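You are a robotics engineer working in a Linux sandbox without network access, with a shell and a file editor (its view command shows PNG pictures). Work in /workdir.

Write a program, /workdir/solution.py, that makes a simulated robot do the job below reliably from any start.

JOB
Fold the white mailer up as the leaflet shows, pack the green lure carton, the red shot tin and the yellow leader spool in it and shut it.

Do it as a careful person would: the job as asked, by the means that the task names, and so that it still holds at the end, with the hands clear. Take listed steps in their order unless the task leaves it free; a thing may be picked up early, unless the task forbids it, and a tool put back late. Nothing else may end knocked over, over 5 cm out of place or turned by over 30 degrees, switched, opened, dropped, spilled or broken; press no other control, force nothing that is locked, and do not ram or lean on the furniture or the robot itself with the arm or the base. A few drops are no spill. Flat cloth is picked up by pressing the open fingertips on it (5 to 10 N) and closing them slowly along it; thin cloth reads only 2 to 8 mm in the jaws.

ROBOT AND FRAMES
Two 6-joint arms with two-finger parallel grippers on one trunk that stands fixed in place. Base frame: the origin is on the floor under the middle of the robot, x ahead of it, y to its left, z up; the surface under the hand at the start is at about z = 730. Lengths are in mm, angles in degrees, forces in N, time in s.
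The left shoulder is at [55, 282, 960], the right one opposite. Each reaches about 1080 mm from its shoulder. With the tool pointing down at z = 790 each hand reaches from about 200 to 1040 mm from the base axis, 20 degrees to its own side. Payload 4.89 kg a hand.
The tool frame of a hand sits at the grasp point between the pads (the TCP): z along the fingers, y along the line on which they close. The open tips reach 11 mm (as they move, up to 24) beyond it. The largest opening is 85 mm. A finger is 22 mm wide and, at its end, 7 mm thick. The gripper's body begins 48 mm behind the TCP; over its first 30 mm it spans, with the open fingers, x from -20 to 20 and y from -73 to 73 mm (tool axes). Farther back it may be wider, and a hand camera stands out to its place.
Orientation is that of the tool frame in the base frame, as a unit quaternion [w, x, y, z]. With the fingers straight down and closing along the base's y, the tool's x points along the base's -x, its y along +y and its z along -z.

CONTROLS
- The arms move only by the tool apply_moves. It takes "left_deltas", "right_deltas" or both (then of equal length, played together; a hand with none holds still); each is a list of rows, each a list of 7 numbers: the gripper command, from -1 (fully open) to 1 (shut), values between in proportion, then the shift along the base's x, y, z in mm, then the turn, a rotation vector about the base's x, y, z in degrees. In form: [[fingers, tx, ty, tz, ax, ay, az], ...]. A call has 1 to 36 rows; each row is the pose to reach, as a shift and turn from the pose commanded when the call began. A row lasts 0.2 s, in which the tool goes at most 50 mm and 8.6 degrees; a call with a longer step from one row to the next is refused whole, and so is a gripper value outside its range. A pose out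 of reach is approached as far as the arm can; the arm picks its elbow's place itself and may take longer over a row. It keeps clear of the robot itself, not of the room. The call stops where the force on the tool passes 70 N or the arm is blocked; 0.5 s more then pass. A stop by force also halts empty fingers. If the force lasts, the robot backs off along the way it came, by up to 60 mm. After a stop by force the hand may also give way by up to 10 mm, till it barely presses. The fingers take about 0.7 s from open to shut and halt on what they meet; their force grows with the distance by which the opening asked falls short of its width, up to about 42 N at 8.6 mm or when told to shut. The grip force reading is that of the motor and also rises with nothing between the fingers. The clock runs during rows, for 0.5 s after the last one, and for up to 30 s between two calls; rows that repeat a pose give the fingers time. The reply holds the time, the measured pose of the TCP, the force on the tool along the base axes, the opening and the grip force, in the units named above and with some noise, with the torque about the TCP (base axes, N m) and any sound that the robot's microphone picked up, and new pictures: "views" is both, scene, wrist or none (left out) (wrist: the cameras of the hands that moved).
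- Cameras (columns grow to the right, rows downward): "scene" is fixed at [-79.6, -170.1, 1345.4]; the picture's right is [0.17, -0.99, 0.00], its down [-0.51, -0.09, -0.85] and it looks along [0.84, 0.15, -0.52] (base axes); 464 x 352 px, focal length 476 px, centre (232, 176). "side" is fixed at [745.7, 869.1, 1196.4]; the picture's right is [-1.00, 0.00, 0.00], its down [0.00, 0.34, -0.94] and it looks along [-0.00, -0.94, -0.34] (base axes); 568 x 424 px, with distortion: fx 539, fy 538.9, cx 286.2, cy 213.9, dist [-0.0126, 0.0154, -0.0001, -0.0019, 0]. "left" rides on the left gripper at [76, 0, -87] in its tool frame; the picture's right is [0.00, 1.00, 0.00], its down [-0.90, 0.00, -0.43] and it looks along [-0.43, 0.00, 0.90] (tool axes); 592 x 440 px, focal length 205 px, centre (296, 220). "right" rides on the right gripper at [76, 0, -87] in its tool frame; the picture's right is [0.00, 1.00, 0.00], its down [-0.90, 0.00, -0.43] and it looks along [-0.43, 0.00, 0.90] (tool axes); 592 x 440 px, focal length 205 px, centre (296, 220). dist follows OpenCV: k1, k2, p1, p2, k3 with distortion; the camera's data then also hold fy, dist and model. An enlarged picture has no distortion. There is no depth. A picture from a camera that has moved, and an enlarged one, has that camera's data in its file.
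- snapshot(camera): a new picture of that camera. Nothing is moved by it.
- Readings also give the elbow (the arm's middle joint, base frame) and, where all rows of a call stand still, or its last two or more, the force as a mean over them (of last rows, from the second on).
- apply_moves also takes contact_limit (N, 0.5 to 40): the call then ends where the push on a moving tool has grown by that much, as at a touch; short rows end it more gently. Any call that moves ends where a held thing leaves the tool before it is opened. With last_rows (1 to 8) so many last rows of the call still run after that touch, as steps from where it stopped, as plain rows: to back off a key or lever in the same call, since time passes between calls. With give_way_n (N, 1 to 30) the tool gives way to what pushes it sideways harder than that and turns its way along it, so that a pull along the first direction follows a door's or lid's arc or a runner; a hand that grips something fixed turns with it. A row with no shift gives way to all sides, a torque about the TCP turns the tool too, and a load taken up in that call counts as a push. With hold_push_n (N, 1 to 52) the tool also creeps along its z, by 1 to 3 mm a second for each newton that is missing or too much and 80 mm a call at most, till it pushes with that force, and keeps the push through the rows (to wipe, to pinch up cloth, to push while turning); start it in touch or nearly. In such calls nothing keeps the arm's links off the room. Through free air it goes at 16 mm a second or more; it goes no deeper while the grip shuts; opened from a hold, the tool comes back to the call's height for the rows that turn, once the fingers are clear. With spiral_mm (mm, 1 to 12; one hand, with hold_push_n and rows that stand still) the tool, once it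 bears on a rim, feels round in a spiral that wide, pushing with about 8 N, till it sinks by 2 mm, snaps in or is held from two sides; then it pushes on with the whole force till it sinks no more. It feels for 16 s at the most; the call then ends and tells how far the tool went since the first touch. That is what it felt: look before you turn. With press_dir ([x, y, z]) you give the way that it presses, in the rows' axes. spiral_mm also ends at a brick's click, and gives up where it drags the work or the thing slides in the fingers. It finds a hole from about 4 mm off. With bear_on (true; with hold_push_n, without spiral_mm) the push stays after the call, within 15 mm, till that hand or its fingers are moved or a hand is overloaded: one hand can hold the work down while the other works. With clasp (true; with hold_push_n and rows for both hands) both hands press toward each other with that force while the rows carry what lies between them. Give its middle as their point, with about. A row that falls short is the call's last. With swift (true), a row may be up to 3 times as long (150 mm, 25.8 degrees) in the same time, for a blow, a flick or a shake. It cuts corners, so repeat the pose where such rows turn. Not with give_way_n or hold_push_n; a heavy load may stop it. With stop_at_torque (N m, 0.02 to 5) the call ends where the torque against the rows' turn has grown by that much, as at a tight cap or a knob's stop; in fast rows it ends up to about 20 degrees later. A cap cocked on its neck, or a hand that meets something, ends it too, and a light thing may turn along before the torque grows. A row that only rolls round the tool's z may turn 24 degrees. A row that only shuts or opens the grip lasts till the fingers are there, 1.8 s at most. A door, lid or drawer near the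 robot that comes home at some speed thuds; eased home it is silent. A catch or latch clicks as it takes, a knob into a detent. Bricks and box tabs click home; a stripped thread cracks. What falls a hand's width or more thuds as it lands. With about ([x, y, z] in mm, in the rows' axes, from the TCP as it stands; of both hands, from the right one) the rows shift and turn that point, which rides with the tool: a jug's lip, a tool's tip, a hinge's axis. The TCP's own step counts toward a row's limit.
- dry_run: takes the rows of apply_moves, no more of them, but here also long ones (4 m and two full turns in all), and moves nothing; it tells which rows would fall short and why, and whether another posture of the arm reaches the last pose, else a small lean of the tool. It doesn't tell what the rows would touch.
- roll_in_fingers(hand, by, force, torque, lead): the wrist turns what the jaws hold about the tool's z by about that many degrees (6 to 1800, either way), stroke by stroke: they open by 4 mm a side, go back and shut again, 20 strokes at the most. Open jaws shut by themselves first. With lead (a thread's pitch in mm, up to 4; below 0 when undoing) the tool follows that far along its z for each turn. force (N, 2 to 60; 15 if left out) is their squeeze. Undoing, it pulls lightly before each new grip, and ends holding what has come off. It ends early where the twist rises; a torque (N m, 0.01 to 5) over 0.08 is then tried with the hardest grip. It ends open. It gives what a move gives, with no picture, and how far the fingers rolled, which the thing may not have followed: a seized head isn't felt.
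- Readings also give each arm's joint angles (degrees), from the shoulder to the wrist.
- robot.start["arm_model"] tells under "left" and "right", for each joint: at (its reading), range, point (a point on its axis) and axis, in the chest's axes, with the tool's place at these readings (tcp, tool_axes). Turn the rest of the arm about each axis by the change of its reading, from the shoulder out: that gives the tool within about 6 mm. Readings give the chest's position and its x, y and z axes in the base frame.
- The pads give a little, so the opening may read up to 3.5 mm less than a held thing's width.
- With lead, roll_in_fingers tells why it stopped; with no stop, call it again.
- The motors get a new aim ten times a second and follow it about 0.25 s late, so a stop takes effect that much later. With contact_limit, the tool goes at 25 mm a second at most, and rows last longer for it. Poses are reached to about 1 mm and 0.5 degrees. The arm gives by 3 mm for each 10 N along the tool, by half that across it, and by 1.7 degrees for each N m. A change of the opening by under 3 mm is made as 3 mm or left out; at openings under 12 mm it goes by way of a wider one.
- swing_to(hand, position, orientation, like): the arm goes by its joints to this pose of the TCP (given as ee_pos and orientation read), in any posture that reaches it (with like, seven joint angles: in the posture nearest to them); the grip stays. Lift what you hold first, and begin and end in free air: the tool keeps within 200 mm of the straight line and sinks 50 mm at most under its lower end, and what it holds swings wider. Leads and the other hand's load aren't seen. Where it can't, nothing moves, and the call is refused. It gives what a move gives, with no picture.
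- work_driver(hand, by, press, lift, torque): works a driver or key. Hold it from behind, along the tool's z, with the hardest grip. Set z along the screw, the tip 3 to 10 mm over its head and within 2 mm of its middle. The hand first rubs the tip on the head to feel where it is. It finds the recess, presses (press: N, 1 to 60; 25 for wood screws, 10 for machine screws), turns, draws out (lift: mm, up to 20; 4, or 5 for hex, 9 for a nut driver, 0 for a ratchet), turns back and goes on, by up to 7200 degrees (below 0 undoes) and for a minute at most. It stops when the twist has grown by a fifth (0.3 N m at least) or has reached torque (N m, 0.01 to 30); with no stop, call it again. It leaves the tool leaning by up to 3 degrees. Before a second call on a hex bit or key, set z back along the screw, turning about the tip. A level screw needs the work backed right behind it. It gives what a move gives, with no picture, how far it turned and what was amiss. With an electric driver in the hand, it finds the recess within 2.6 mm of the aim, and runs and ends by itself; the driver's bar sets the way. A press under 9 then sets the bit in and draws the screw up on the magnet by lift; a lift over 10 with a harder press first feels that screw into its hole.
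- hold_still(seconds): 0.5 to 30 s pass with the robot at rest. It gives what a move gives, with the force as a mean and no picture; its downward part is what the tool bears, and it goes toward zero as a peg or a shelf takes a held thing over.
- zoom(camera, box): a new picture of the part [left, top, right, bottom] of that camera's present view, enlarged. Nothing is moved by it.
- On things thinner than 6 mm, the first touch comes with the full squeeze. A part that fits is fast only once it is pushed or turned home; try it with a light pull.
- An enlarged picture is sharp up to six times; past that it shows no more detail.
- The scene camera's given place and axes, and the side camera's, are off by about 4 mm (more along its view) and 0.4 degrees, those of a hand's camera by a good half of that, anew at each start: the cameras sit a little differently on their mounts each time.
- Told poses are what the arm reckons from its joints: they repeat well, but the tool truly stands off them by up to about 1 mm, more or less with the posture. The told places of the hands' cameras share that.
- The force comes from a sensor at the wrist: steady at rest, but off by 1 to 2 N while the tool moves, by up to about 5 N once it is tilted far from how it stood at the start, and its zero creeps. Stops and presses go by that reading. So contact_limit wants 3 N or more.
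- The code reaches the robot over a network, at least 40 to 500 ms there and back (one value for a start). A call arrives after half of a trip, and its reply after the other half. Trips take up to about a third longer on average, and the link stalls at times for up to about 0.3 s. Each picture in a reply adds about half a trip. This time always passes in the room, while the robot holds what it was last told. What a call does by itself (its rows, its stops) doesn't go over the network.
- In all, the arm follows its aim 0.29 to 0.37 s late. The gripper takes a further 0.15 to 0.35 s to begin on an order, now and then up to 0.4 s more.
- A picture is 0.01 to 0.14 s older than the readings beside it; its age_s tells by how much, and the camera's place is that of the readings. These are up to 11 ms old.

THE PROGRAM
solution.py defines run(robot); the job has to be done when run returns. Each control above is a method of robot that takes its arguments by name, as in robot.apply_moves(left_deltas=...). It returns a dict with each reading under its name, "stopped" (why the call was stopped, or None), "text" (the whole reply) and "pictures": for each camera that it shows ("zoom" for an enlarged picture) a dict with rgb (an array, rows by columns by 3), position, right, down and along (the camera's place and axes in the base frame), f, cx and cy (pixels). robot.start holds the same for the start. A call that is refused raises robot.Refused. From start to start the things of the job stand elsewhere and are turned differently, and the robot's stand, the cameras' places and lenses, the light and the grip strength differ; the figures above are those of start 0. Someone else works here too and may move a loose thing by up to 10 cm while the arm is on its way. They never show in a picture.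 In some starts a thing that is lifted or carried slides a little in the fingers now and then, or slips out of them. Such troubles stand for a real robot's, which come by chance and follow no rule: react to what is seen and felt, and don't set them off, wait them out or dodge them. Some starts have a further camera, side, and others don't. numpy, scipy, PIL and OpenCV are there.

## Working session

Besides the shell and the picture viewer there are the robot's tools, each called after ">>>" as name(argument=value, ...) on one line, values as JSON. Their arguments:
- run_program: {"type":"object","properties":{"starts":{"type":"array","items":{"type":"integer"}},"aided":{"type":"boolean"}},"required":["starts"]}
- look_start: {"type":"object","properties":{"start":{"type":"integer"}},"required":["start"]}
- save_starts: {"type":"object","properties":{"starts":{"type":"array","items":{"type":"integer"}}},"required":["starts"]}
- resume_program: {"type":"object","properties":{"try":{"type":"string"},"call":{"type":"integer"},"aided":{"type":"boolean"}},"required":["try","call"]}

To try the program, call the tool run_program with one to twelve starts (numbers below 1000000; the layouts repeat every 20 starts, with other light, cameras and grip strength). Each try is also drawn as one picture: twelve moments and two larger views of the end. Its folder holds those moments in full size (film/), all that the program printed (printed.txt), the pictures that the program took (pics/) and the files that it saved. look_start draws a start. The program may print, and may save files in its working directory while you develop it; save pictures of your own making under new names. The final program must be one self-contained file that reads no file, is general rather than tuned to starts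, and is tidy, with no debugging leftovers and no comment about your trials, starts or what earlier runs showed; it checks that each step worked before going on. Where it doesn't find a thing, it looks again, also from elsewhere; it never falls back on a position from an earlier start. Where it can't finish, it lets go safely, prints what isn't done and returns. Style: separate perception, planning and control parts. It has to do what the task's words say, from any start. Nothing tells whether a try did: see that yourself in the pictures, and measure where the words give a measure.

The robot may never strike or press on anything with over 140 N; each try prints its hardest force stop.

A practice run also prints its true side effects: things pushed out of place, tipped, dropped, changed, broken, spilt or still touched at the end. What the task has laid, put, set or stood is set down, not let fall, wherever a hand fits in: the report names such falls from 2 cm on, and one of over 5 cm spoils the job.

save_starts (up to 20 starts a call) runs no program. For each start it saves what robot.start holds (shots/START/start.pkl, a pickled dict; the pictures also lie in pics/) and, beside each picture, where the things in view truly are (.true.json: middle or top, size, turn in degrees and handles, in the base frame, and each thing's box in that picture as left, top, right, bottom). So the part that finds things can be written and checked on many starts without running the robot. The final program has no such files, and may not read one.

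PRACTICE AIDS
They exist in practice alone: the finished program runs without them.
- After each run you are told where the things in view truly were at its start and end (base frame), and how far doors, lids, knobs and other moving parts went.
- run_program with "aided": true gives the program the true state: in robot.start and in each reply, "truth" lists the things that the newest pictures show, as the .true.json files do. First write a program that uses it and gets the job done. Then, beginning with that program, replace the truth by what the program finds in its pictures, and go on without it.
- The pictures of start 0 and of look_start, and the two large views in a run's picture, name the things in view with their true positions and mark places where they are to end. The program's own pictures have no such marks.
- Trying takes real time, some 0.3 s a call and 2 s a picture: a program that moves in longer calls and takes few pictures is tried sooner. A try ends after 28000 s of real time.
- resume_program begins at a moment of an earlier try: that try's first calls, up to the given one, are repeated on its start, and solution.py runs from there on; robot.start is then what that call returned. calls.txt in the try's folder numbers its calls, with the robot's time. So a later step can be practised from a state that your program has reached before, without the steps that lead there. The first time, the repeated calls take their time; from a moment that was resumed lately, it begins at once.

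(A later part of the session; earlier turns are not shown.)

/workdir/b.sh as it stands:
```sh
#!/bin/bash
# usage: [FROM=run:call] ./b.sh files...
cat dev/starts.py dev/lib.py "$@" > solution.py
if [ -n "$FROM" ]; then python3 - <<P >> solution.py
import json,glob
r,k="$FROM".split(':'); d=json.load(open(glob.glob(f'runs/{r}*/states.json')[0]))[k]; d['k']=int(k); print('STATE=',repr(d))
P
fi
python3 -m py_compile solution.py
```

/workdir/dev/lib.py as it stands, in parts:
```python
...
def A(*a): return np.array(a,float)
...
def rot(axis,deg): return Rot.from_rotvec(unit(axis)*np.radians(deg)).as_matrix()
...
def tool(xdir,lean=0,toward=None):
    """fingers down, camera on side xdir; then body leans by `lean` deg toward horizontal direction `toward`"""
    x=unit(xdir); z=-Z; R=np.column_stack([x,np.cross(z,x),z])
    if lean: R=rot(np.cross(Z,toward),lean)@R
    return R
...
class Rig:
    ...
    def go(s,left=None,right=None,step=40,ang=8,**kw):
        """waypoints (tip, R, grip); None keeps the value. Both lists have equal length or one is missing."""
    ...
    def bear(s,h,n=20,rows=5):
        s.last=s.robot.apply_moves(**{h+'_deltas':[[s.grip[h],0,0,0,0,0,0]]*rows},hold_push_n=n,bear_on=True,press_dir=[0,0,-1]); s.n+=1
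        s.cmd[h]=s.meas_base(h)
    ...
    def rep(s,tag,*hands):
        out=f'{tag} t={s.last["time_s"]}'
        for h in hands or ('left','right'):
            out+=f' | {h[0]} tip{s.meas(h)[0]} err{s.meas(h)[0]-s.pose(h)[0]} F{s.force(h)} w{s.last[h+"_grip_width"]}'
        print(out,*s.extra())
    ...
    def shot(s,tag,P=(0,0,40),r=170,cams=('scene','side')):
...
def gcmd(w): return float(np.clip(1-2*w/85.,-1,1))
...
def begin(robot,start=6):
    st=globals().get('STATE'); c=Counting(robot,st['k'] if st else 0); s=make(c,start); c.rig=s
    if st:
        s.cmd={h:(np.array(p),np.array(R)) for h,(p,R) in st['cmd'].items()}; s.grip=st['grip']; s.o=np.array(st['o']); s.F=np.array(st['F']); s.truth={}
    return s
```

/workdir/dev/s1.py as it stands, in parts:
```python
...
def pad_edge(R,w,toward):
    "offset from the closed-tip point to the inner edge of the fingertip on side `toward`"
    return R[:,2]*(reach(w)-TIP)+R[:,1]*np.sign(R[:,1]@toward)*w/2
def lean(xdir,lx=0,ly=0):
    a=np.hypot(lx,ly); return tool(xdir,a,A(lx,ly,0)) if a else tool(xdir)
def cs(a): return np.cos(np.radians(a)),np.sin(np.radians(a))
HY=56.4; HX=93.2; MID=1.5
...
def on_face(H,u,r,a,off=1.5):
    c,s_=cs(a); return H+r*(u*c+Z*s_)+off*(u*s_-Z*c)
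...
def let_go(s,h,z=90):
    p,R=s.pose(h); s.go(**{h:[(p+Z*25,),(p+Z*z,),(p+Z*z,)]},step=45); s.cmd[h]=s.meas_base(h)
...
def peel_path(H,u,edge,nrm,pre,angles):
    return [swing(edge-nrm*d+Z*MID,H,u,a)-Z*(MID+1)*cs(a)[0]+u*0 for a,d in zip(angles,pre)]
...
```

```bash
cd /workdir; cat dev/lib.py; echo -----------; cat dev/s1.py; echo -----------; cat dev/e1.py
```

```text
import numpy as np, cv2, json
from scipy.spatial.transform import Rotation as Rot
from PIL import Image
np.set_printoptions(precision=1, suppress=True, linewidth=200)
def A(*a): return np.array(a,float)
def unit(v): v=np.asarray(v,float); return v/np.linalg.norm(v)
def rot(axis,deg): return Rot.from_rotvec(unit(axis)*np.radians(deg)).as_matrix()
def quat2R(q): return Rot.from_quat([q[1],q[2],q[3],q[0]]).as_matrix()
X,Y,Z=np.eye(3)
TIP=24.0
def tool(xdir,lean=0,toward=None):
    """fingers down, camera on side xdir; then body leans by `lean` deg toward horizontal direction `toward`"""
    x=unit(xdir); z=-Z; R=np.column_stack([x,np.cross(z,x),z])
    if lean: R=rot(np.cross(Z,toward),lean)@R
    return R
def hd(deg): return A(np.cos(np.radians(deg)),np.sin(np.radians(deg)),0)
class Rig:
    def __init__(s,robot):
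        s.robot=robot; s.last=robot.start; s.cmd={}; s.grip={}; s.n=0; s.tiles=[]
        for h in ('left','right'):
            s.cmd[h]=s.meas_base(h); s.grip[h]=float(np.clip(1-2*robot.start[h+'_grip_width']/85,-1,1))
            if s.grip[h]>0.9: s.grip[h]=1.
        s.o=np.zeros(3); s.F=np.eye(3)
    def set_frame(s,o,th): s.o=np.array([o[0],o[1],730.]); s.F=rot(Z,np.degrees(th))
    def meas_base(s,h): return np.array(s.last[h+'_ee_pos'],float),quat2R(s.last[h+'_orientation'])
    def to_local(s,pr): p,R=pr; return s.F.T@(p+R[:,2]*TIP-s.o), s.F.T@R
    def to_base(s,p,R): Rb=s.F@R; return s.F@p+s.o-Rb[:,2]*TIP,Rb
    def meas(s,h): return s.to_local(s.meas_base(h))
    def pose(s,h): return s.to_local(s.cmd[h])
    def force(s,h): return s.F.T@np.array(s.last[h+'_wrist_force'])
    def go(s,left=None,right=None,step=40,ang=8,**kw):
        """waypoints (tip, R, grip); None keeps the value. Both lists have equal length or one is missing."""
        ways={h:w for h,w in (('left',left),('right',right)) if w is not None}
        ways={h:([w] if isinstance(w,tuple) else list(w)) for h,w in ways.items()}
        n=max(len(w) for w in ways.values())
        cur={h:(*s.pose(h),s.grip[h]) for h in ways}; rows={h:[] for h in ways}
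        for i in range(n):
            nxt={};k=1
            for h,w in ways.items():
                t=list(w[min(i,len(w)-1)]); t+= [None]*(3-len(t))
                t=[c if v is None else v for v,c in zip(t,cur[h])]; t[0]=np.array(t[0],float); nxt[h]=t
                rv=Rot.from_matrix(t[1]@cur[h][1].T).as_rotvec()
                d=np.linalg.norm(t[0]-cur[h][0])+TIP*np.linalg.norm(rv)*.3
                k=max(k,int(np.ceil(d/step-1e-6)),int(np.ceil(np.degrees(np.linalg.norm(rv))/ang-1e-6)))
            for h,t in nxt.items():
                rv=Rot.from_matrix(t[1]@cur[h][1].T).as_rotvec()
                for j in range(1,k+1):
                    f=j/k
                    rows[h].append((*s.to_base(cur[h][0]+(t[0]-cur[h][0])*f,Rot.from_rotvec(rv*f).as_matrix()@cur[h][1]),t[2]))
                cur[h]=t
        N=len(next(iter(rows.values())))
        for a in range(0,N,36):
            args={}
            for h,r in rows.items():
                p0,R0=s.cmd[h]
                args[h+'_deltas']=[[float(g),*map(float,p-p0),*map(float,np.degrees(Rot.from_matrix(R@R0.T).as_rotvec()))] for p,R,g in r[a:a+36]]
            s.last=s.robot.apply_moves(**args,**kw); s.n+=1
            for h,r in rows.items():
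                p,R,g=r[a:a+36][-1]; s.cmd[h]=(p,R); s.grip[h]=g
            if s.last['stopped']:
                pass
                for h in rows: s.cmd[h]=s.meas_base(h)
                return s.last['stopped']
        for h in rows:
            e=np.linalg.norm(s.meas_base(h)[0]-s.cmd[h][0])
            if e>12: print('  SHORT',h,round(e,1),[l for l in s.last['text'].split('\n') if not l.startswith(('left_','right_','chest','time','left joints','right joints','truth'))])
    def bear(s,h,n=20,rows=5):
        s.last=s.robot.apply_moves(**{h+'_deltas':[[s.grip[h],0,0,0,0,0,0]]*rows},hold_push_n=n,bear_on=True,press_dir=[0,0,-1]); s.n+=1
        s.cmd[h]=s.meas_base(h)
    def extra(s): return [l.replace('the force on the tool changed by as much as was asked; the commanded pose now lies on the row\'s line, as far along as the tool got','TOUCH')[:400] for l in s.last['text'].split('\n') if not l.startswith(('left_','right_','chest','time','left joints','right joints','truth'))]
    def rep(s,tag,*hands):
        out=f'{tag} t={s.last["time_s"]}'
        for h in hands or ('left','right'):
            out+=f' | {h[0]} tip{s.meas(h)[0]} err{s.meas(h)[0]-s.pose(h)[0]} F{s.force(h)} w{s.last[h+"_grip_width"]}'
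        print(out,*s.extra())
    def project(s,c,P):
        d=s.F@P+s.o-c['position']; z=d@c['along']
        return c['cx']+c['f']*(d@c['right'])/z, c['cy']+c['f']*(d@c['down'])/z, z
    def shot(s,tag,P=(0,0,40),r=170,cams=('scene','side')):
        for cam in cams:
            c=s.cams[cam]; u,v,z=s.project(c,A(*P)); h,w=c['shape'][:2]
            hw=r*c['f']/z; hh=hw*h/w
            u=min(max(u,hw),w-hw); v=min(max(v,hh),h-hh)
            rep=s.robot.zoom(camera=cam,box=[int(u-hw),int(v-hh),int(u+hw),int(v+hh)]); s.n+=1
            s.tile(tag,rep['pictures']['zoom']['rgb'])
            s.note(rep)
        s.angles(tag)
    def tile(s,tag,rgb):
        im=cv2.resize(np.array(rgb),(464,352),interpolation=cv2.INTER_AREA)
        cv2.putText(im,tag,(4,18),0,.6,(0,0,0),4); cv2.putText(im,tag,(4,18),0,.6,(0,255,255),1)
        s.tiles.append(im); k=min(len(s.tiles),s.cols); t=s.tiles+[np.zeros_like(im)]*(-len(s.tiles)%k)
        Image.fromarray(np.vstack([np.hstack(t[i:i+k]) for i in range(0,len(t),k)])).save('sheet.jpg',quality=88)
    cols=4
    def note(s,rep):
        if not hasattr(s,'truth'): s.truth={}
        for t in rep.get('truth',[]): s.truth[t['name']]=(t,s.n)
    def angles(s,tag):
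        o=[]
        for n,(t,k) in sorted(s.truth.items()):
            if s.n-k>2: continue
            if 'now' in t and abs(t['now'])>0.5: o.append(''.join(w[0] for w in n.split()[2:]).upper()+('id' if n.endswith('lid') else '')+f'={t["now"]:.0f}')
            if n=='white mailer': o.append(f"M{s.F.T@(np.array(t['centre'])-s.o)} yaw{(t['yaw']-np.degrees(np.arctan2(s.F[1,0],s.F[0,0]))+180)%360-180:.0f} tilt{t['tilt']}")
        print('   ',tag,' '.join(o))
def frame_from_truth(things):
    loc={'white mailer':(0,0),'white mailer lid':(0,174.5),'white mailer back wall':(0,88.2),'white mailer front wall':(0,-88),'white mailer tuck flap':(0,257.3),'white mailer right outer wall':(125,0),'white mailer left outer wall':(-125,0),'white mailer right inner wall':(194.2,0),'white mailer left inner wall':(-194.2,0),'white mailer right wall top':(160,0),'white mailer left wall top':(-160,0),'white mailer right back ear':(115,86.6),'white mailer left back ear':(-115,86.6),'white mailer right lid wing':(105.3,174.8),'white mailer left lid wing':(-105.3,174.8)}
    d={t['name']:t for t in things}
    P=np.array([loc[n] for n in loc if n in d]);B=np.array([d[n]['centre'][:2] for n in loc if n in d])
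    a=P-P.mean(0);b=B-B.mean(0)
    th=np.arctan2((a[:,0]*b[:,1]-a[:,1]*b[:,0]).sum(),(a*b).sum())
    R=np.array([[np.cos(th),-np.sin(th)],[np.sin(th),np.cos(th)]])
    return B.mean(0)-R@P.mean(0),th
def make(robot,start):
    s=Rig(robot); d=STARTS[start]; s.set_frame(d['o'],d['th'])
    s.cams={k:{kk:(np.array(vv) if isinstance(vv,list) else vv) for kk,vv in v.items()} for k,v in d['cams'].items()}
    s.note(robot.start)
    return s
def half_open(w): return w/2
def gcmd(w): return float(np.clip(1-2*w/85.,-1,1))
import pickle, base64
class Counting:
    "dev: counts calls and stores the rig's state before each one (= state after the previous)"
    def __init__(s,robot,n0=0): s._r=robot; s.k=n0; s.rig=None; s.states={}
    def keep(s):
        g=s.rig
        if g is not None:
            s.states[s.k]=dict(cmd={h:(p.tolist(),R.tolist()) for h,(p,R) in g.cmd.items()},grip=dict(g.grip),o=g.o.tolist(),F=g.F.tolist())
            json.dump(s.states,open('states.json','w'))
    def __getattr__(s,n):
        v=getattr(s._r,n)
        if n in ('start','Refused'): return v
        def f(**kw):
            s.keep(); s.k+=1; return v(**kw)
        return f
def begin(robot,start=6):
    st=globals().get('STATE'); c=Counting(robot,st['k'] if st else 0); s=make(c,start); c.rig=s
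    if st:
        s.cmd={h:(np.array(p),np.array(R)) for h,(p,R) in st['cmd'].items()}; s.grip=st['grip']; s.o=np.array(st['o']); s.F=np.array(st['F']); s.truth={}
    return s
-----------
def reach(w): return 24.4-57.15*(1-np.sqrt(1-((w/2-5.6)/57.15)**2))
def pad_edge(R,w,toward):
    "offset from the closed-tip point to the inner edge of the fingertip on side `toward`"
    return R[:,2]*(reach(w)-TIP)+R[:,1]*np.sign(R[:,1]@toward)*w/2
def lean(xdir,lx=0,ly=0):
    a=np.hypot(lx,ly); return tool(xdir,a,A(lx,ly,0)) if a else tool(xdir)
def cs(a): return np.cos(np.radians(a)),np.sin(np.radians(a))
HY=56.4; HX=93.2; MID=1.5
def swing(P,H,u,a): return H+rot(np.cross(u,Z),a)@(P-H)
def on_face(H,u,r,a,off=1.5):
    c,s_=cs(a); return H+r*(u*c+Z*s_)+off*(u*s_-Z*c)
def relocate(s,cam='side',show=True):
    rep=s.robot.snapshot(camera=cam); s.n+=1; s.note(rep); s.last=rep if 'left_ee_pos' in rep else s.last
    truth_frame(s)
    if show: s.angles('loc')
def truth_frame(s):
    T={n:t for n,(t,k) in s.truth.items() if s.n-k<=2}
    loc={'white mailer back wall':(0,HY),'white mailer front wall':(0,-HY),'white mailer right outer wall':(HX,0),'white mailer left outer wall':(-HX,0)}
    P=[];B=[]
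    if 'white mailer' in T: P=[(0,0)];B=[T['white mailer']['centre'][:2]]
    for n,p in loc.items():
        if n in T: P.append(p); B.append(T[n]['pivot'][:2])
    for side,sg in (('right',1),('left',-1)):
        o=T.get(f'white mailer {side} outer wall')
        if o and abs(o['now'])<3:
            for n,x in (('inner wall',194.2),('wall top',159.7)):
                t=T.get(f'white mailer {side} {n}')
                if t: P.append((sg*x,0)); B.append(t['centre'][:2])
    if len(P)<2: print('   no frame'); return
    P=np.array(P,float);B=np.array(B,float);a=P-P.mean(0);b=B-B.mean(0)
    th=np.arctan2((a[:,0]*b[:,1]-a[:,1]*b[:,0]).sum(),(a*b).sum())
    R=np.array([[np.cos(th),-np.sin(th)],[np.sin(th),np.cos(th)]]); o=B.mean(0)-R@P.mean(0)
    print('   moved',(s.F.T@(np.r_[o,730]-s.o))[:2],round(float((np.degrees(th-np.arctan2(s.F[1,0],s.F[0,0]))+180)%360-180),1),end='')
    s.set_frame(o,th)
def ang(s,n): return s.truth['white mailer '+n][0]['now']
def let_go(s,h,z=90):
    p,R=s.pose(h); s.go(**{h:[(p+Z*25,),(p+Z*z,),(p+Z*z,)]},step=45); s.cmd[h]=s.meas_base(h)
def resume(robot,start=6):
    s=make(robot,start); s.truth={}; relocate(s); return s
def press(s,h,p,R,z=90,n=30):
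    s.go(**{h:[(A(p[0],p[1],z),R,1),(A(p[0],p[1],9),)]},step=45); s.bear(h,n,5)
def peel_path(H,u,edge,nrm,pre,angles):
    return [swing(edge-nrm*d+Z*MID,H,u,a)-Z*(MID+1)*cs(a)[0]+u*0 for a,d in zip(angles,pre)]
def front_lift(s):
    w=60; H=A(-25,-HY,MID); u=-Y; E=A(-25,-119.4,0)
    R=tool(-X,5,u); d=pad_edge(R,w,u)
    s.go(left=(E+u*6+Z*90-d,R,gcmd(w)),right=(A(50,30,90),lean(X,25,15),1),step=45)
    s.go(left=(E+u*6+Z*6-d,),right=(A(50,30,9),),step=30); s.bear('right',35,5)
    s.go(left=[(E+u*5-Z-d,),(E+u*2-Z-d,)]+[(p-d,) for p in peel_path(H,u,E,u,[6]*6,[0,0,3,6,10,15])],step=4)
    s.go(left=[(p-d,) for p in peel_path(H,u,E,u,[6]*7,[22,32,45,58,70,80,90])],step=12)
    s.rep('90','left')
    edge=lambda a,dz=10: on_face(H,u,63,a)-Z*dz
    R0=tool(-X); d0=pad_edge(R0,w,u)
    s.go(left=[(p-d,) for p in (on_face(H,u,63,70),on_face(H,u,68,50),on_face(H,u,76,36),on_face(H,u,76,22),edge(42,12))]+[(edge(62,20)-d0,R0),(A(-25,-HY,30),)],step=16)
    s.go(left=[(A(-25,-HY,30),None,1)]*4)
    s.rep('pinch','left')
def floor_swing(s,top=115):
    let_go(s,'right',30)
    s.go(right=[(A(60,106,30),lean(X,28,26)),(A(60,106,10),)],step=30); s.bear('right',30,5)
    def pose(b,shift=A(0,0,0)):
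        l=0.22*b; c,s_=cs(b); cl,sl=cs(l)
        return A(-25,HY-2*HY*c+28.5*sl,MID+2*HY*s_+28.5*cl)+shift,lean(-X,0,l)
    s.go(left=[pose(b) for b in np.linspace(0,top,12)[1:]]+[pose(top)],step=25)
    s.rep('top'); s.shot('top',(30,50,100),200,('scene',))
    s.go(left=[pose(b) for b in np.linspace(top,56,5)[1:]],step=30)
    let_go(s,'right',30); s.go(right=[(A(190,110,90),),(A(200,120,230),tool(X))],step=45)
    sh=A(25,-15,0); H=A(-25,-HY,MID)+sh
    s.go(left=[pose(b,sh*(1-b/56)) for b in np.linspace(56,0,6)[1:]]+[(on_face(H,-Y,28.5,68,0),lean(-X,0,-22))],step=25); s.rep('down','left')
    s.go(left=[(None,None,gcmd(36))]*3+[(s.pose('left')[0]-Y*8,None,gcmd(60))]*2+[(s.pose('left')[0]-Y*35+Z*70,)],step=30)
def back_fold(s):
    H=A(30,HY,MID); u=Y
    R=tool(X); a0=ang(s,'back wall')-6
    s.go(left=(A(-148,-5,100),lean(-X,-25,0),1),right=(on_face(H,u,200,a0,0)+Y*50+Z*60+X*100,R,1),step=45)
    s.go(left=(A(-148,-5,10),),right=(on_face(H,u,200,a0,0)+Y*45,),step=45); s.bear('left',40,5)
    s.go(right=[(on_face(H,u,r,a,o),lean(X,0,l)) for r,a,o,l in ((195,65,22,0),(180,80,22,8),(160,92,15,18),(130,96,10,28),(90,98,7,30),(52,100,7,30))],step=25)
    s.rep('100','right'); s.shot('100',(0,0,100),200,('side',))
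    s.go(right=[(on_face(H,u,r,a,o),lean(X,0,l)) for r,a,o,l in ((51,115,6,24),(51,130,5,18),(51,142,4,14),(51,153,3,12),(51,163,3,10),(51,168,3,10))],step=15)
    s.rep('168','right'); s.shot('168',(0,-30,40),200)
    s.go(right=[(on_face(H,u,r,a,o),lean(X,0,l)) for r,a,o,l in ((51,150,4,14),(51,125,6,22),(52,100,8,30),(55,78,22,30))]+[(A(30,130,150),),(A(60,130,260),R)],step=35)
-----------
def run(robot):
    s=begin(robot)
    floor_swing(s); relocate(s,'scene'); s.shot('rel',(30,50,100),200,('scene',))
    if ang(s,'back wall')<30: return
    back_fold(s); relocate(s,'scene'); s.shot('rel',(30,50,100),200)
```

View /workdir/runs/019_start6/sheet.jpg

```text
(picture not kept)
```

View /workdir/start0/pics/000_side.png

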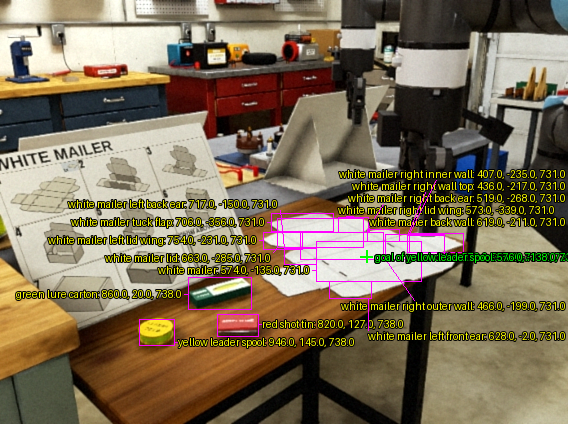

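```bash
cd /workdir; ls runs/019_start6 runs/019_start6/* tmp pics | head -120; cat runs/019_start6/calls.txt; cat runs/019_start6/printed.txt
```

```text
runs/019_start6/calls.txt
runs/019_start6/film.png
runs/019_start6/printed.txt
runs/019_start6/sheet.jpg
runs/019_start6/solution.py
runs/019_start6/states.json

pics:

runs/019_start6:
calls.txt
film
film.png
pics
printed.txt
sheet.jpg
solution.py
states.json

runs/019_start6/film:
00_0s.png
01_7s.png
02_12s.png
03_26s.png
04_31s.png
05_37s.png
06_43s.png
07_47s.png
08_54s.png
09_68s.png
10_68s.png
11_70s.png

runs/019_start6/pics:
018_zoom.json
018_zoom.png
026_scene.json
026_scene.png
027_zoom.json
027_zoom.png
033_zoom.json
033_zoom.png
036_zoom.json
036_zoom.png
037_zoom.json
037_zoom.png
040_scene.json
040_scene.png
041_zoom.json
041_zoom.png
042_zoom.json
042_zoom.png

tmp:
common.py
grip.py
leaf.jpg
o.png
o2.py
o3.py
orthos.png
ov.py
scenes.png
1 4.8 s apply_moves
2 6.5 s apply_moves
3 8.7 s apply_moves
4 12.2 s apply_moves
5 15.4 s apply_moves
6 19.1 s apply_moves
7 22.0 s apply_moves
8 23.7 s apply_moves
9 25.7 s apply_moves
10 27.9 s apply_moves
11 31.4 s apply_moves
12 31.9 s zoom
13 35.1 s apply_moves
14 36.9 s apply_moves
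15 39.8 s apply_moves
16 43.2 s apply_moves
17 46.3 s apply_moves
18 47.0 s snapshot
19 47.7 s zoom
20 50.1 s apply_moves
21 51.8 s apply_moves
22 53.9 s apply_moves
23 58.0 s apply_moves
24 58.5 s zoom
25 61.5 s apply_moves
26 62.1 s zoom
27 62.8 s zoom
28 67.5 s apply_moves
29 68.1 s snapshot
30 68.9 s zoom
31 69.7 s zoom
  SHORT right 14.4 []
top t=31.4 | l tip[-25.5 109.4 134.9] err[-0.5 -6.9  5.4] F[-4.3 -5.9  9.5] w3.2 | r tip[ 59.4 107.    7.3] err[-0.5  1.  -0.2] F[ 1.1  0.2 30.1] w0.0
    top M[-3.2 77.3 55. ] yaw-2 tilt108 BW=108 FW=9 LOW=-3 Lid=1 RBE=1 RLW=1 ROW=-6
down t=43.2 | l tip[ -0.3 -82.4  28.9] err[-0.3 -0.3  1. ] F[-0.9 -0.5  4.2] w2.8
   moved [23.3 -4.9] -0.0    loc M[0.3 0.4 1. ] yaw-0 tilt0 BW=48 FW=39 LIW=-1 LOW=1 RLW=1
    rel M[0.3 0.4 1. ] yaw-0 tilt0 BW=48 FW=39 LIW=-1 LOW=1 RLW=1
100 t=58.0 | r tip[30.7 53.9 54.1] err[ 0.7 -0.4  0.2] F[0.1 1.4 1.5] w0.0
    100 M[-0.3 -0.5  2. ] yaw-0 tilt0 BW=98 LWT=1 Lid=14 RBE=1 RLW=1
  SHORT right 16.9 []
168 t=61.5 | r tip[29.5 12.  31.2] err[-0.5  4.9 16.2] F[ 8.7 14.7 39.7] w0.0
    168 M[-1.4 -2.2  1. ] yaw-1 tilt0 BW=150 FW=39 LBE=-28 LWT=1 Lid=14 RBE=-28 RLW=1
   moved [-1.2 -2.1] -0.9    loc M[-0.2 -0.   2. ] yaw-0 tilt0 BW=82 FW=39 LBE=-14 LWT=1 Lid=14 RBE=-28 RLW=1 TF=1
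    rel M[-0.2 -0.   2. ] yaw-0 tilt0 BW=82 FW=39 LBE=-14 LWT=1 Lid=14 RLW=1 TF=1
```

```bash
cd /workdir; ls shots/6 shots/6/pics; python3 - <<'P'
import json,glob
seen={}
for f in glob.glob('shots/*/pics/*.true.json')+glob.glob('shots/*/*.true.json'):
    d=json.load(open(f)); d=d if isinstance(d,list) else d.get('things',d)
    for t in d:
        seen.setdefault(t['name'],t)
for n,t in seen.items(): print({k:v for k,v in t.items() if k not in('box',)})
P
cat tmp/common.py
```

```text
shots/6:
pics
start.pkl

shots/6/pics:
000_left.json
000_left.png
000_left.true.json
000_right.json
000_right.png
000_right.true.json
000_scene.json
000_scene.png
000_scene.true.json
000_side.json
000_side.png
000_side.true.json
{'name': 'white mailer', 'centre': [522.0, -180.0, 731.0], 'size': [186.0, 113.0, 3.0], 'yaw': -142.0, 'tilt': 0, 'foot_top_z': [730.0, 733.0]}
{'name': 'green lure carton', 'centre': [786.0, -27.0, 738.0], 'size': [105.0, 36.0, 17.0], 'yaw': -70.0, 'tilt': 0, 'foot_top_z': [730.0, 747.0]}
{'name': 'white mailer inside', 'top': [525.0, -183.0, 733.0], 'size': [142.0, 86.0], 'yaw': -142.0}
{'name': 'red shot tin', 'centre': [881.0, 87.0, 738.0], 'size': [64.0, 44.0, 16.0], 'yaw': -104.0, 'tilt': 0, 'foot_top_z': [730.0, 746.0]}
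{'name': 'yellow leader spool', 'centre': [731.0, 90.0, 738.0], 'size': [52.0, 52.0, 16.0], 'yaw': -112.0, 'tilt': 0, 'foot_top_z': [730.0, 746.0]}
{'name': 'white mailer right lid wing', 'centre': [548.0, -382.0, 731.0], 'handles': [[538.0, -405.0, 731.0]], 'moves': 'turns', 'axis': [-0.62, 0.78, 0.0], 'pivot': [565.0, -366.0, 731.0], 'now': 0.0, 'shut_open': [90.0, 0.0]}
{'name': 'white mailer lid', 'centre': [631.0, -316.0, 731.0], 'moves': 'turns', 'axis': [-0.78, -0.62, 0.0], 'pivot': [596.0, -273.0, 731.0], 'now': -0.0, 'shut_open': [90.0, 0.0]}
{'name': 'white mailer back wall', 'centre': [577.0, -249.0, 731.0], 'moves': 'turns', 'axis': [-0.78, -0.62, 0.0], 'pivot': [557.0, -224.0, 731.0], 'now': -0.0, 'shut_open': [90.0, 0.0]}
{'name': 'white mailer right back ear', 'centre': [486.0, -319.0, 731.0], 'handles': [[468.0, -328.0, 731.0]], 'moves': 'turns', 'axis': [-0.62, 0.78, 0.0], 'pivot': [507.0, -305.0, 731.0], 'now': 0.0, 'shut_open': [90.0, 0.0]}
{'name': 'white mailer tuck flap', 'centre': [682.0, -381.0, 731.0], 'handles': [[695.0, -397.0, 731.0]], 'moves': 'turns', 'axis': [-0.78, -0.62, 0.0], 'pivot': [665.0, -359.0, 731.0], 'now': -0.0, 'shut_open': [90.0, 0.0]}
{'name': 'white mailer left lid wing', 'centre': [713.0, -251.0, 731.0], 'handles': [[738.0, -246.0, 731.0]], 'moves': 'turns', 'axis': [0.62, -0.78, 0.0], 'pivot': [694.0, -264.0, 731.0], 'now': 0.0, 'shut_open': [90.0, 0.0]}
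{'name': 'white mailer right outer wall', 'centre': [424.0, -258.0, 731.0], 'moves': 'turns', 'axis': [-0.62, 0.78, 0.0], 'pivot': [449.0, -238.0, 731.0], 'now': -0.0, 'shut_open': [90.0, 0.0]}
{'name': 'white mailer right wall top', 'centre': [397.0, -279.0, 731.0], 'moves': 'turns', 'axis': [-0.62, 0.78, 0.0], 'pivot': [400.0, -277.0, 731.0], 'now': 0.0, 'shut_open': [90.0, 0.0]}
{'name': 'white mailer left back ear', 'centre': [666.0, -176.0, 731.0], 'handles': [[679.0, -161.0, 731.0]], 'moves': 'turns', 'axis': [0.62, -0.78, 0.0], 'pivot': [648.0, -193.0, 731.0], 'now': 0.0, 'shut_open': [90.0, 0.0]}
{'name': 'white mailer right inner wall', 'centre': [370.0, -301.0, 731.0], 'handles': [[352.0, -315.0, 731.0]], 'moves': 'turns', 'axis': [-0.62, 0.78, 0.0], 'pivot': [394.0, -281.0, 731.0], 'now': 0.0, 'shut_open': [90.0, 0.0]}
{'name': 'white mailer left outer wall', 'centre': [620.0, -102.0, 731.0], 'moves': 'turns', 'axis': [0.62, -0.78, 0.0], 'pivot': [595.0, -122.0, 731.0], 'now': -0.0, 'shut_open': [90.0, 0.0]}
{'name': 'white mailer right front ear', 'centre': [463.0, -222.0, 731.0], 'handles': [[452.0, -239.0, 731.0]], 'moves': 'turns', 'axis': [-0.71, 0.7, 0.0], 'pivot': [479.0, -203.0, 731.0], 'now': -0.0, 'shut_open': [90.0, 0.0]}
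{'name': 'white mailer left front ear', 'centre': [702.0, 42.0, 731.0], 'handles': [[720.0, 51.0, 731.0]], 'moves': 'turns', 'axis': [0.65, -0.76, 0.0], 'pivot': [682.0, 27.0, 731.0], 'now': -0.0, 'shut_open': [90.0, 0.0]}
{'name': 'white mailer front wall', 'centre': [615.0, -32.0, 731.0], 'moves': 'turns', 'axis': [0.76, 0.65, 0.0], 'pivot': [635.0, -56.0, 731.0], 'now': -0.0, 'shut_open': [90.0, 0.0]}
{'name': 'white mailer left inner wall', 'centre': [652.0, -29.0, 731.0], 'handles': [[667.0, -11.0, 731.0]], 'moves': 'turns', 'axis': [0.75, -0.66, 0.0], 'pivot': [631.0, -52.0, 731.0], 'now': 0.0, 'shut_open': [90.0, 0.0]}
{'name': 'white mailer left wall top', 'centre': [680.0, -95.0, 731.0], 'moves': 'turns', 'axis': [0.59, -0.81, 0.0], 'pivot': [677.0, -97.0, 731.0], 'now': 0.0, 'shut_open': [90.0, 0.0]}
{'name': 'reel foot', 'centre': [911.0, -532.0, 766.0], 'size': [68.0, 22.0, 56.0], 'yaw': 45.0, 'tilt': 0, 'foot_top_z': [738.0, 794.0]}
{'name': 'leaflet', 'centre': [970.0, -270.0, 863.0], 'size': [420.0, 193.0, 265.0], 'yaw': 45.0, 'tilt': 0, 'foot_top_z': [730.0, 995.0]}
{'name': 'red lead boot', 'centre': [740.0, -688.0, 754.0], 'size': [26.0, 16.0, 32.0], 'yaw': -45.0, 'tilt': 0, 'foot_top_z': [738.0, 770.0]}
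import pickle, json, numpy as np, cv2
from PIL import Image
def load_pic(path):
    c=json.load(open(path.replace('.png','.json')))
    c={k:(np.array(v) if isinstance(v,list) else v) for k,v in c.items()}
    c['rgb']=np.array(Image.open(path).convert('RGB'))
    return c
def project(c,P):
    d=P-c['position']
    z=d@c['along']; x=d@c['right']/z; y=d@c['down']/z
    if 'dist' in c:
        k1,k2,p1,p2,k3=c['dist']; r2=x*x+y*y; g=1+k1*r2+k2*r2*r2+k3*r2**3
        x,y=x*g+2*p1*x*y+p2*(r2+2*x*x), y*g+p1*(r2+2*y*y)+2*p2*x*y
    u=c['cx']+c['f']*x; v=c['cy']+c.get('fy',c['f'])*y
    u=np.where(z>1,u,-1e4)
    return u,v
def frame_from_truth(things):
    loc={'white mailer':(0,0),'white mailer lid':(0,174.5),'white mailer back wall':(0,88.3),'white mailer front wall':(0,-88.3),'white mailer tuck flap':(0,257.5),'white mailer right outer wall':(125,0),'white mailer left outer wall':(-125,0),'white mailer right inner wall':(194.5,0),'white mailer left inner wall':(-194.5,0),'white mailer right wall top':(160,0),'white mailer left wall top':(-160,0)}
    d={t['name']:t for t in things}
    A=np.array([loc[n] for n in loc if n in d]);B=np.array([d[n]['centre'][:2] for n in loc if n in d])
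    a=A-A.mean(0);b=B-B.mean(0)
    th=np.arctan2((a[:,0]*b[:,1]-a[:,1]*b[:,0]).sum(),(a*b).sum())
    R=np.array([[np.cos(th),-np.sin(th)],[np.sin(th),np.cos(th)]])
    return B.mean(0)-R@A.mean(0),th
def ortho(c,o,th,x0,x1,y0,y1,z,s):
    xs=x0+(np.arange(int((x1-x0)*s))+.5)/s; ys=y1-(np.arange(int((y1-y0)*s))+.5)/s
    X,Y=np.meshgrid(xs,ys)
    P=np.stack([o[0]+X*np.cos(th)-Y*np.sin(th),o[1]+X*np.sin(th)+Y*np.cos(th),np.full_like(X,z)],-1)
    u,v=project(c,P)
    return cv2.remap(c['rgb'],(u-.5).astype(np.float32),(v-.5).astype(np.float32),cv2.INTER_LINEAR)
def all_truth(i):
    d={}
    for cam in ('scene','right','left','side'):
        try:
            for t in json.load(open(f'/workdir/shots/{i}/pics/000_{cam}.true.json'))['things']: d[t['name']]=t
        except Exception as e: pass
    return list(d.values())
```

View /workdir/tmp/leaf.jpg

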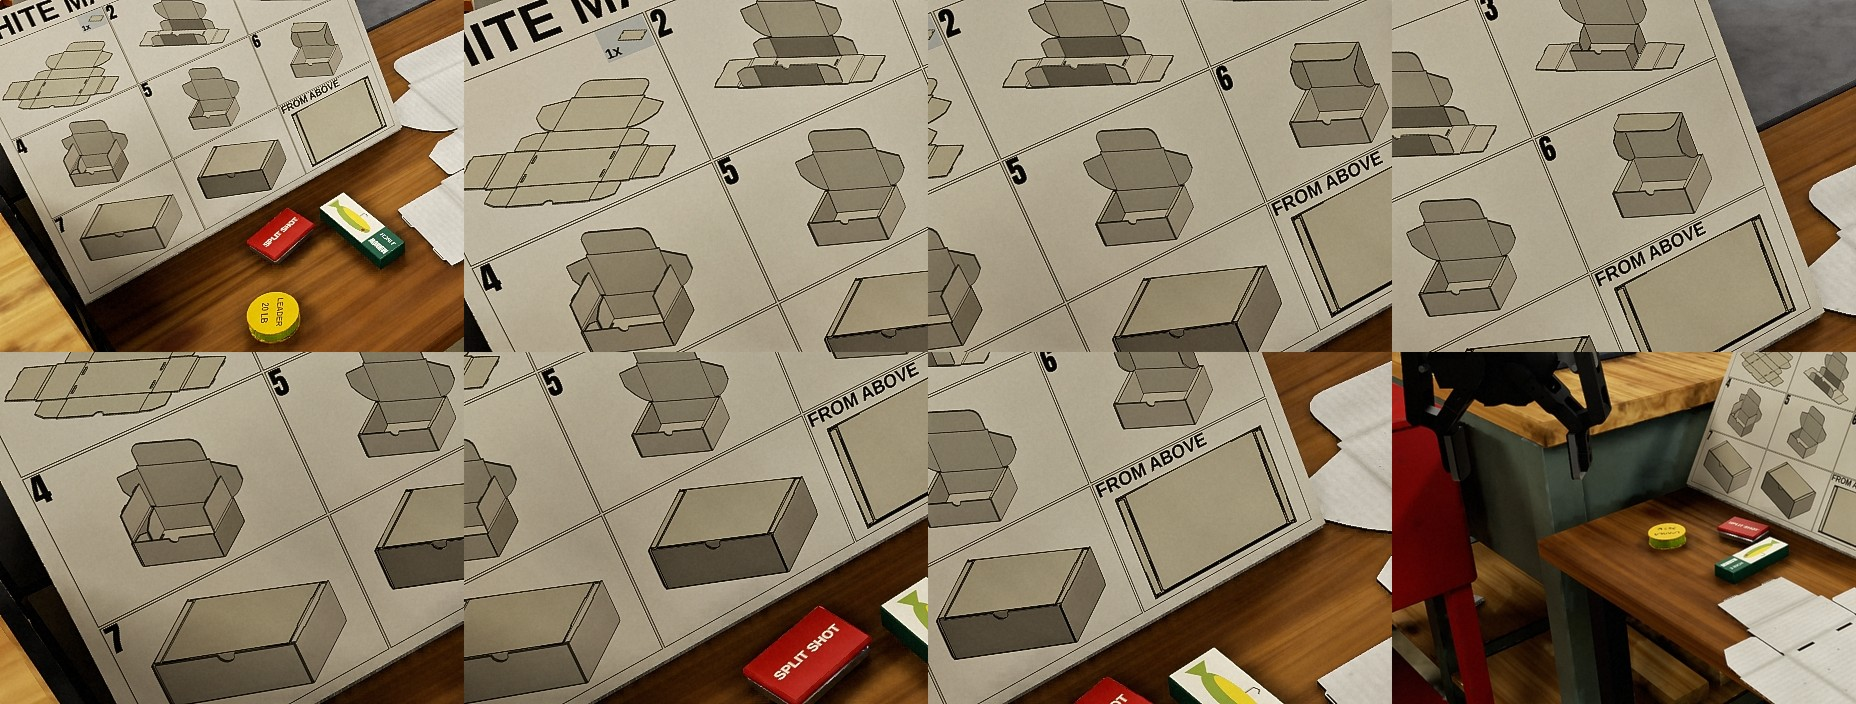

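```bash
cd /workdir
cat > dev/s2.py <<'E'
def fingerpts():
    o=[(0,6.5),(7,6.5),(7,13),(40,13),(48,30),(80,60),(100,60)]; P=[]
    for (s0,y0),(s1,y1) in zip(o,o[1:]):
        for f in np.linspace(0,1,int(np.hypot(s1-s0,y1-y0))+2):
            s_=s0+(s1-s0)*f; y=y0+(y1-y0)*f; x=11 if s_<=40 else 19.5
            P+=[(a*x,b*y,-s_) for a in (-1,1) for b in (-1,1)]
    return np.array(P)
FP=fingerpts()
def touch(H,d,n,r,R,L=1e3,smax=100,gap=1.5):
    "tip position: at r along d from H, off along n so that the finger just touches the panel (length L)"
    P=FP[-FP[:,2]<=smax]@R.T; P=P[r+P@d<=L]
    return H+d*r+n*(gap+(-P@n).max())
PX=-30; PL=15
def held(s,lift=0,fwd=0,x=None,l=None):
    x=PX if x is None else x; l=PL if l is None else l
    R=rot(X,fwd)@lean(np.sign(x)*X,np.sign(x)*l,0); return A(x,-HY,MID+lift)+rot(X,fwd)@A(0,0,28.5),R
def front_lift(s):
    w=60; H=A(PX,-HY,MID); u=-Y; E=A(PX,-119.4,0)
    R=tool(-X,5,u); d=pad_edge(R,w,u)
    s.go(left=(E+u*6+Z*90-d,R,gcmd(w)),right=(A(50,30,90),lean(X,25,15),1),step=45)
    s.go(left=(E+u*6+Z*6-d,),right=(A(50,30,9),),step=30); s.bear('right',35,5)
    s.go(left=[(E+u*5-Z-d,),(E+u*2-Z-d,)]+[(p-d,) for p in peel_path(H,u,E,u,[6]*6,[0,0,3,6,10,15])],step=4)
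    s.go(left=[(p-d,) for p in peel_path(H,u,E,u,[6]*7,[22,32,45,58,70,80,90])],step=12)
    edge=lambda a,dz=10: on_face(H,u,63,a)-Z*dz
    p0,R0=held(s); d0=pad_edge(R0,w,u)
    s.go(left=[(p-d,) for p in (on_face(H,u,63,70),on_face(H,u,68,50),on_face(H,u,76,36),on_face(H,u,76,22),edge(42,12))]+[(edge(62,20)-d0,R0),(p0,)],step=16)
    s.go(left=[(p0,None,1)]*4)
    s.rep('pinch','left')
def floor_swing(s,top=115):
    let_go(s,'right',30)
    s.go(right=[(A(60,106,30),lean(X,28,26)),(A(60,106,10),)],step=30); s.bear('right',30,5)
    def pose(b):
        c,s_=cs(b); p,R=held(s,fwd=-0.22*b)
        return p+A(0,2*HY*(1-c),2*HY*s_),R
    s.go(left=[pose(b) for b in np.linspace(0,top,12)[1:]]+[pose(top)]+[pose(b) for b in np.linspace(top,56,5)[1:]],step=30)
    let_go(s,'right',30); s.go(right=[(A(190,110,90),),(A(200,120,230),tool(X))],step=45)
    s.go(left=[pose(b) for b in np.linspace(56,0,6)[1:]],step=25); s.rep('down','left')
def back_fold(s):
    H=A(35,HY,MID); u=Y
    R=tool(X); a0=42
    s.go(right=[(on_face(H,u,200,a0,0)+Y*50+Z*60+X*100,R,1),(on_face(H,u,200,a0,0)+Y*45,)],step=45)
    s.go(right=[(on_face(H,u,r,a,o),lean(X,0,l)) for r,a,o,l in ((195,60,22,0),(175,72,22,12),(150,80,15,26),(120,86,10,34),(85,92,7,38),(52,98,7,40))],step=25)
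    s.rep('100'); s.shot('100',(0,0,100),200,('scene',))
    s.go(left=held(s,fwd=8),right=[(on_face(H,u,r,a,o),lean(X,0,l)) for r,a,o,l in ((51,115,6,38),(51,130,5,36),(51,142,4,34),(51,150,4,32))],step=15)
    s.rep('150'); s.shot('150',(0,0,70),200)
    s.go(right=[(on_face(H,u,r,a,o),lean(X,0,l)) for r,a,o,l in ((51,156,4,32),(51,160,4,32))],step=15)
    s.rep('160'); s.shot('160',(0,0,70),200,('scene',))
    s.go(left=held(s),right=[(on_face(H,u,r,a,o),lean(X,0,l)) for r,a,o,l in ((51,140,4,34),(51,120,6,38),(52,100,8,44),(50,78,14,52))]+[(A(120,110,40),lean(X,35,45)),(A(190,100,40),lean(X,45,10))],step=35)
def ear(s,h,sg,e,top=155,tag=None):
    H=A(sg*90,e*(HY+(1.5 if e>0 else 0)),12)
    def wp(a,lx,ly,r=34,gap=1.5):
        c,s_=cs(a); R=lean(-Y,sg*lx,ly)
        return touch(H,A(sg*c,-e*s_,0),A(sg*s_,e*c,0),r,R,smax=12 if e>0 else 36,gap=gap),R,1
    if e>0:
        way=[wp(-35,50,0,40,6),wp(0,50,0,40),wp(30,48,-5,38),wp(60,35,-15),wp(90,22,-22),wp(120,12,-24),wp(140,8,-24),wp(top,8,-24)]
        s.go(**{h:[(way[0][0]+sg*X*45+Z*15,*way[0][1:])]},step=45)
        back=[wp(130,10,-24),wp(100,18,-22),wp(70,25,-20)]
    else:
        way=[wp(-20,12,0,38,6)]+[wp(a,12,0) for a in (0,30,60,90,120,140,top)]
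        s.go(**{h:[(way[0][0]+Z*80,*way[0][1:])]},step=45)
        back=[wp(130,12,0),wp(100,12,0),wp(70,12,0)]
    s.go(**{h:way},step=22); s.rep('ear',h)
    if tag: s.shot(tag,(sg*50,0,40),150,('scene',))
    s.go(**{h:back+[(back[-1][0]+A(sg*25,0,75),)]},step=30)
E
cat > dev/e1.py <<'E'
def run(robot):
    s=begin(robot)
    front_lift(s); floor_swing(s); s.shot('swung',(30,30,60),200,('scene',))
    back_fold(s); s.shot('rel',(30,30,80),200)
    s.go(right=(A(200,95,50),lean(-Y,48,0)),step=45)
    ear(s,'right',1,1,tag='be'); ear(s,'right',1,-1,tag='fe'); s.shot('ears',(30,0,50),170)
E
./b.sh dev/s1.py dev/s2.py dev/e1.py
```

```text
(no output)
```

>>> run_program(starts=[6], aided=true)

```text
start 6: the program ran to its end; ended at 81 s after 37 calls; force stops 4, the hardest at 83 N; side effects: order box front is still touched; picture: runs/020_start6/film.png
truly, at the start (base frame, mm): white mailer middle [536.0, -49.0, 731.0], turned -147.0 degrees; green lure carton middle [803.0, 215.0, 738.0], turned -46.0 degrees; white mailer inside top [538.0, -52.0, 733.0], turned -147.0 degrees; red shot tin middle [685.0, 237.0, 738.0], turned -153.0 degrees; yellow leader spool middle [613.0, 178.0, 738.0], turned 153.0 degrees; white mailer lid middle [631.0, -195.0, 731.0], turned to -0.0 degrees (shut 90.0, open 0.0); white mailer right lid wing middle [543.0, -253.0, 731.0], turned to 0.0 degrees (shut 90.0, open 0.0); white mailer back wall middle [584.0, -123.0, 731.0], turned to -0.0 degrees (shut 90.0, open 0.0); white mailer right back ear middle [487.0, -184.0, 731.0], turned to 0.0 degrees (shut 90.0, open 0.0); white mailer tuck flap middle [677.0, -265.0, 731.0], turned to -0.0 degrees (shut 90.0, open 0.0); white mailer left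 lid wing middle [720.0, -138.0, 731.0], turned to 0.0 degrees (shut 90.0, open 0.0); white mailer right outer wall middle [431.0, -117.0, 731.0], turned to -0.0 degrees (shut 90.0, open 0.0); white mailer left back ear middle [680.0, -59.0, 731.0], turned to 0.0 degrees (shut 90.0, open 0.0); white mailer right wall top middle [402.0, -136.0, 731.0], turned to 0.0 degrees (shut 90.0, open 0.0); white mailer right inner wall middle [374.0, -155.0, 731.0], turned to 0.0 degrees (shut 90.0, open 0.0); white mailer left outer wall middle [641.0, 19.0, 731.0], turned to -0.0 degrees (shut 90.0, open 0.0)
truly, at the end (base frame, mm): white mailer middle [549.0, -15.0, 738.0], turned -145.0 degrees; green lure carton middle [803.0, 215.0, 738.0], turned -46.0 degrees; white mailer inside top [551.0, -19.0, 739.0], turned -145.0 degrees; red shot tin middle [685.0, 237.0, 738.0], turned -153.0 degrees; yellow leader spool middle [613.0, 178.0, 738.0], turned 153.0 degrees; white mailer front wall middle [519.0, 28.0, 775.0], turned to 89.7 degrees (shut 90.0, open 0.0); white mailer left front ear middle [613.0, 94.0, 774.0], turned to 0.0 degrees (shut 90.0, open 0.0); white mailer right front ear middle [424.0, -37.0, 774.0], turned to -0.3 degrees (shut 90.0, open 0.0); white mailer right inner wall middle [389.0, -125.0, 741.0], turned to 0.6 degrees (shut 90.0, open 0.0); white mailer right wall top middle [417.0, -106.0, 739.0], turned to 1.1 degrees (shut 90.0, open 0.0); white mailer left outer wall middle [652.0, 56.0, 738.0], turned to 0.1 degrees (shut 90.0, open 0.0); white mailer right outer wall middle [446.0, -86.0, 738.0], turned to 1.2 degrees (shut 90.0, open 0.0); white mailer right back ear middle [499.0, -132.0, 764.0], turned to 46.5 degrees (shut 90.0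, open 0.0); white mailer back wall middle [595.0, -82.0, 751.0], turned to 44.7 degrees (shut 90.0, open 0.0); white mailer left wall top middle [681.0, 75.0, 738.0], turned to -0.5 degrees (shut 90.0, open 0.0); white mailer left back ear middle [689.0, -16.0, 751.0], turned to 1.0 degrees (shut 90.0, open 0.0)
truly, parts that move: white mailer lid turns from 90 (shut) to 0 (open) degrees: -0 at the start, -0 to 2.2 on the way, 0 at the end; white mailer right lid wing turns from 90 (shut) to 0 (open) degrees: 0 at the start, -1.5 to 1 on the way, -1.3 at the end; white mailer back wall turns from 90 (shut) to 0 (open) degrees: -0 at the start, -0.1 to 106.9 on the way, 44.7 at the end; white mailer right back ear turns from 90 (shut) to 0 (open) degrees: 0 at the start, 0 to 95.5 on the way, 46.5 at the end; white mailer tuck flap turns from 90 (shut) to 0 (open) degrees: -0 at the start, -0 to -0 on the way, -0 at the end; white mailer left lid wing turns from 90 (shut) to 0 (open) degrees: 0 at the start, 0 to 0.3 on the way, 0.3 at the end; white mailer right outer wall turns from 90 (shut) to 0 (open) degrees: -0 at the start, -0.4 to 1.4 on the way, 1.2 at the end; white mailer left back ear turns from 90 (shut) to 0 (open) degrees: 0 at the start, 0 to 1.4 on the way, 1 at the end
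FW=15 LBE=1 LOW=-2 RFE=-2
100 t=44.3 | l tip[-31.9  69.7 128. ] err[-1.8 -9.6 -3.4] F[ 2.4 -2.2 -1.8] w3.2 | r tip[ 26.4  96.6 159.5] err[0. 0. 0.] F[-0.8  1.4  0.9] w0.0 stops so far: 2, the hardest at 70 N stopped in row 11 (right hand): the force on the tool passed its limit at 70 N (the readings are from after the stop) (hand on the other arm); the commanded pose is now the measured one
    100 M[-0.6 68.5 60. ] yaw-0 tilt86 BW=84 FW=27 LBE=1 LIW=-2 LOW=-5 LWT=-2 Lid=2 RFE=-2
150 t=49.3 | l tip[-31.  -68.5  26.2] err[-1.  -8.1 -3.5] F[ 0.3 -1.3  1.4] w2.8 | r tip[36.  14.9 30.5] err[1.  0.7 0.1] F[-0.1  0.3  0.9] w0.0 stops so far: 2, the hardest at 70 N
    150 M[ -1.1 -11.2   8. ] yaw-0 tilt6 BW=46 FW=78 LWT=-1 RBE=1 RFE=-2 RLW=1 ROW=1
160 t=52.5 | l tip[-31.  -68.6  26.1] err[-1.  -8.2 -3.6] F[ 0.3 -1.3  1. ] w2.8 | r tip[35.8 10.2 22.6] err[ 0.8  0.4 -0.1] F[-0.3  0.4  0.7] w0.0 stops so far: 2, the hardest at 70 N
    160 M[ -1.1 -11.2   8. ] yaw-0 tilt6 BW=46 FW=78 LWT=-1 RBE=1 RFE=-2 RLW=1 ROW=1
  SHORT right 16.7 ["right hand out of reach, approached as far as the arm can: row 14 (row 14: the arm would meet the robot's body; short by 17.0 mm and 8.0 degrees)", 'stops so far: 2, the hardest at 70 N']
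    rel M[ -0.5 -10.3   8. ] yaw-0 tilt6 BW=38 FW=86 LWT=-1 RBE=1 RFE=-2 RLW=-2 ROW=1
  SHORT right 31.9 ["right hand out of reach, approached as far as the arm can: row 1 (row 1: the arm would meet the robot's body; short by 1.0 mm and 7.0 degrees)", 'stops so far: 2, the hardest at 70 N']
  SHORT right 31.5 ['stops so far: 2, the hardest at 70 N']
ear t=64.9 | r tip[87.7 38.6  8.2] err[0. 0. 0.] F[-4.1 -4.5  8.2] w0.0 stops so far: 3, the hardest at 83 N stopped in row 11 (right hand): the force on the tool passed its limit at 83 N (the readings are from after the stop); the commanded pose is now the measured one
    be M[ -9.6 -18.7   8. ] yaw-0 tilt7 BW=50 FW=88 LOW=1 RBE=61 RFE=-2 RLW=-1 RWT=1
  SHORT right 20.3 ['stops so far: 3, the hardest at 83 N']
  SHORT right 20.0 ['stops so far: 3, the hardest at 83 N']
ear t=75.5 | r tip[113.6  -9.2  34.9] err[0. 0. 0.] F[-0.6  0.  -0.6] w0.0 stops so far: 4, the hardest at 83 N stopped in row 13 (right hand): the force on the tool passed its limit at 81 N (the readings are from after the stop); the commanded pose is now the measured one
    fe M[-29.3 -21.5   8. ] yaw1 tilt6 BW=45 FW=90 RBE=46 RIW=1 RLW=-1 ROW=1 RWT=1
    ears M[-29.3 -21.5   8. ] yaw2 tilt6 BW=45 FW=90 LBE=1 RBE=46 RIW=1 ROW=1 RWT=1
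```

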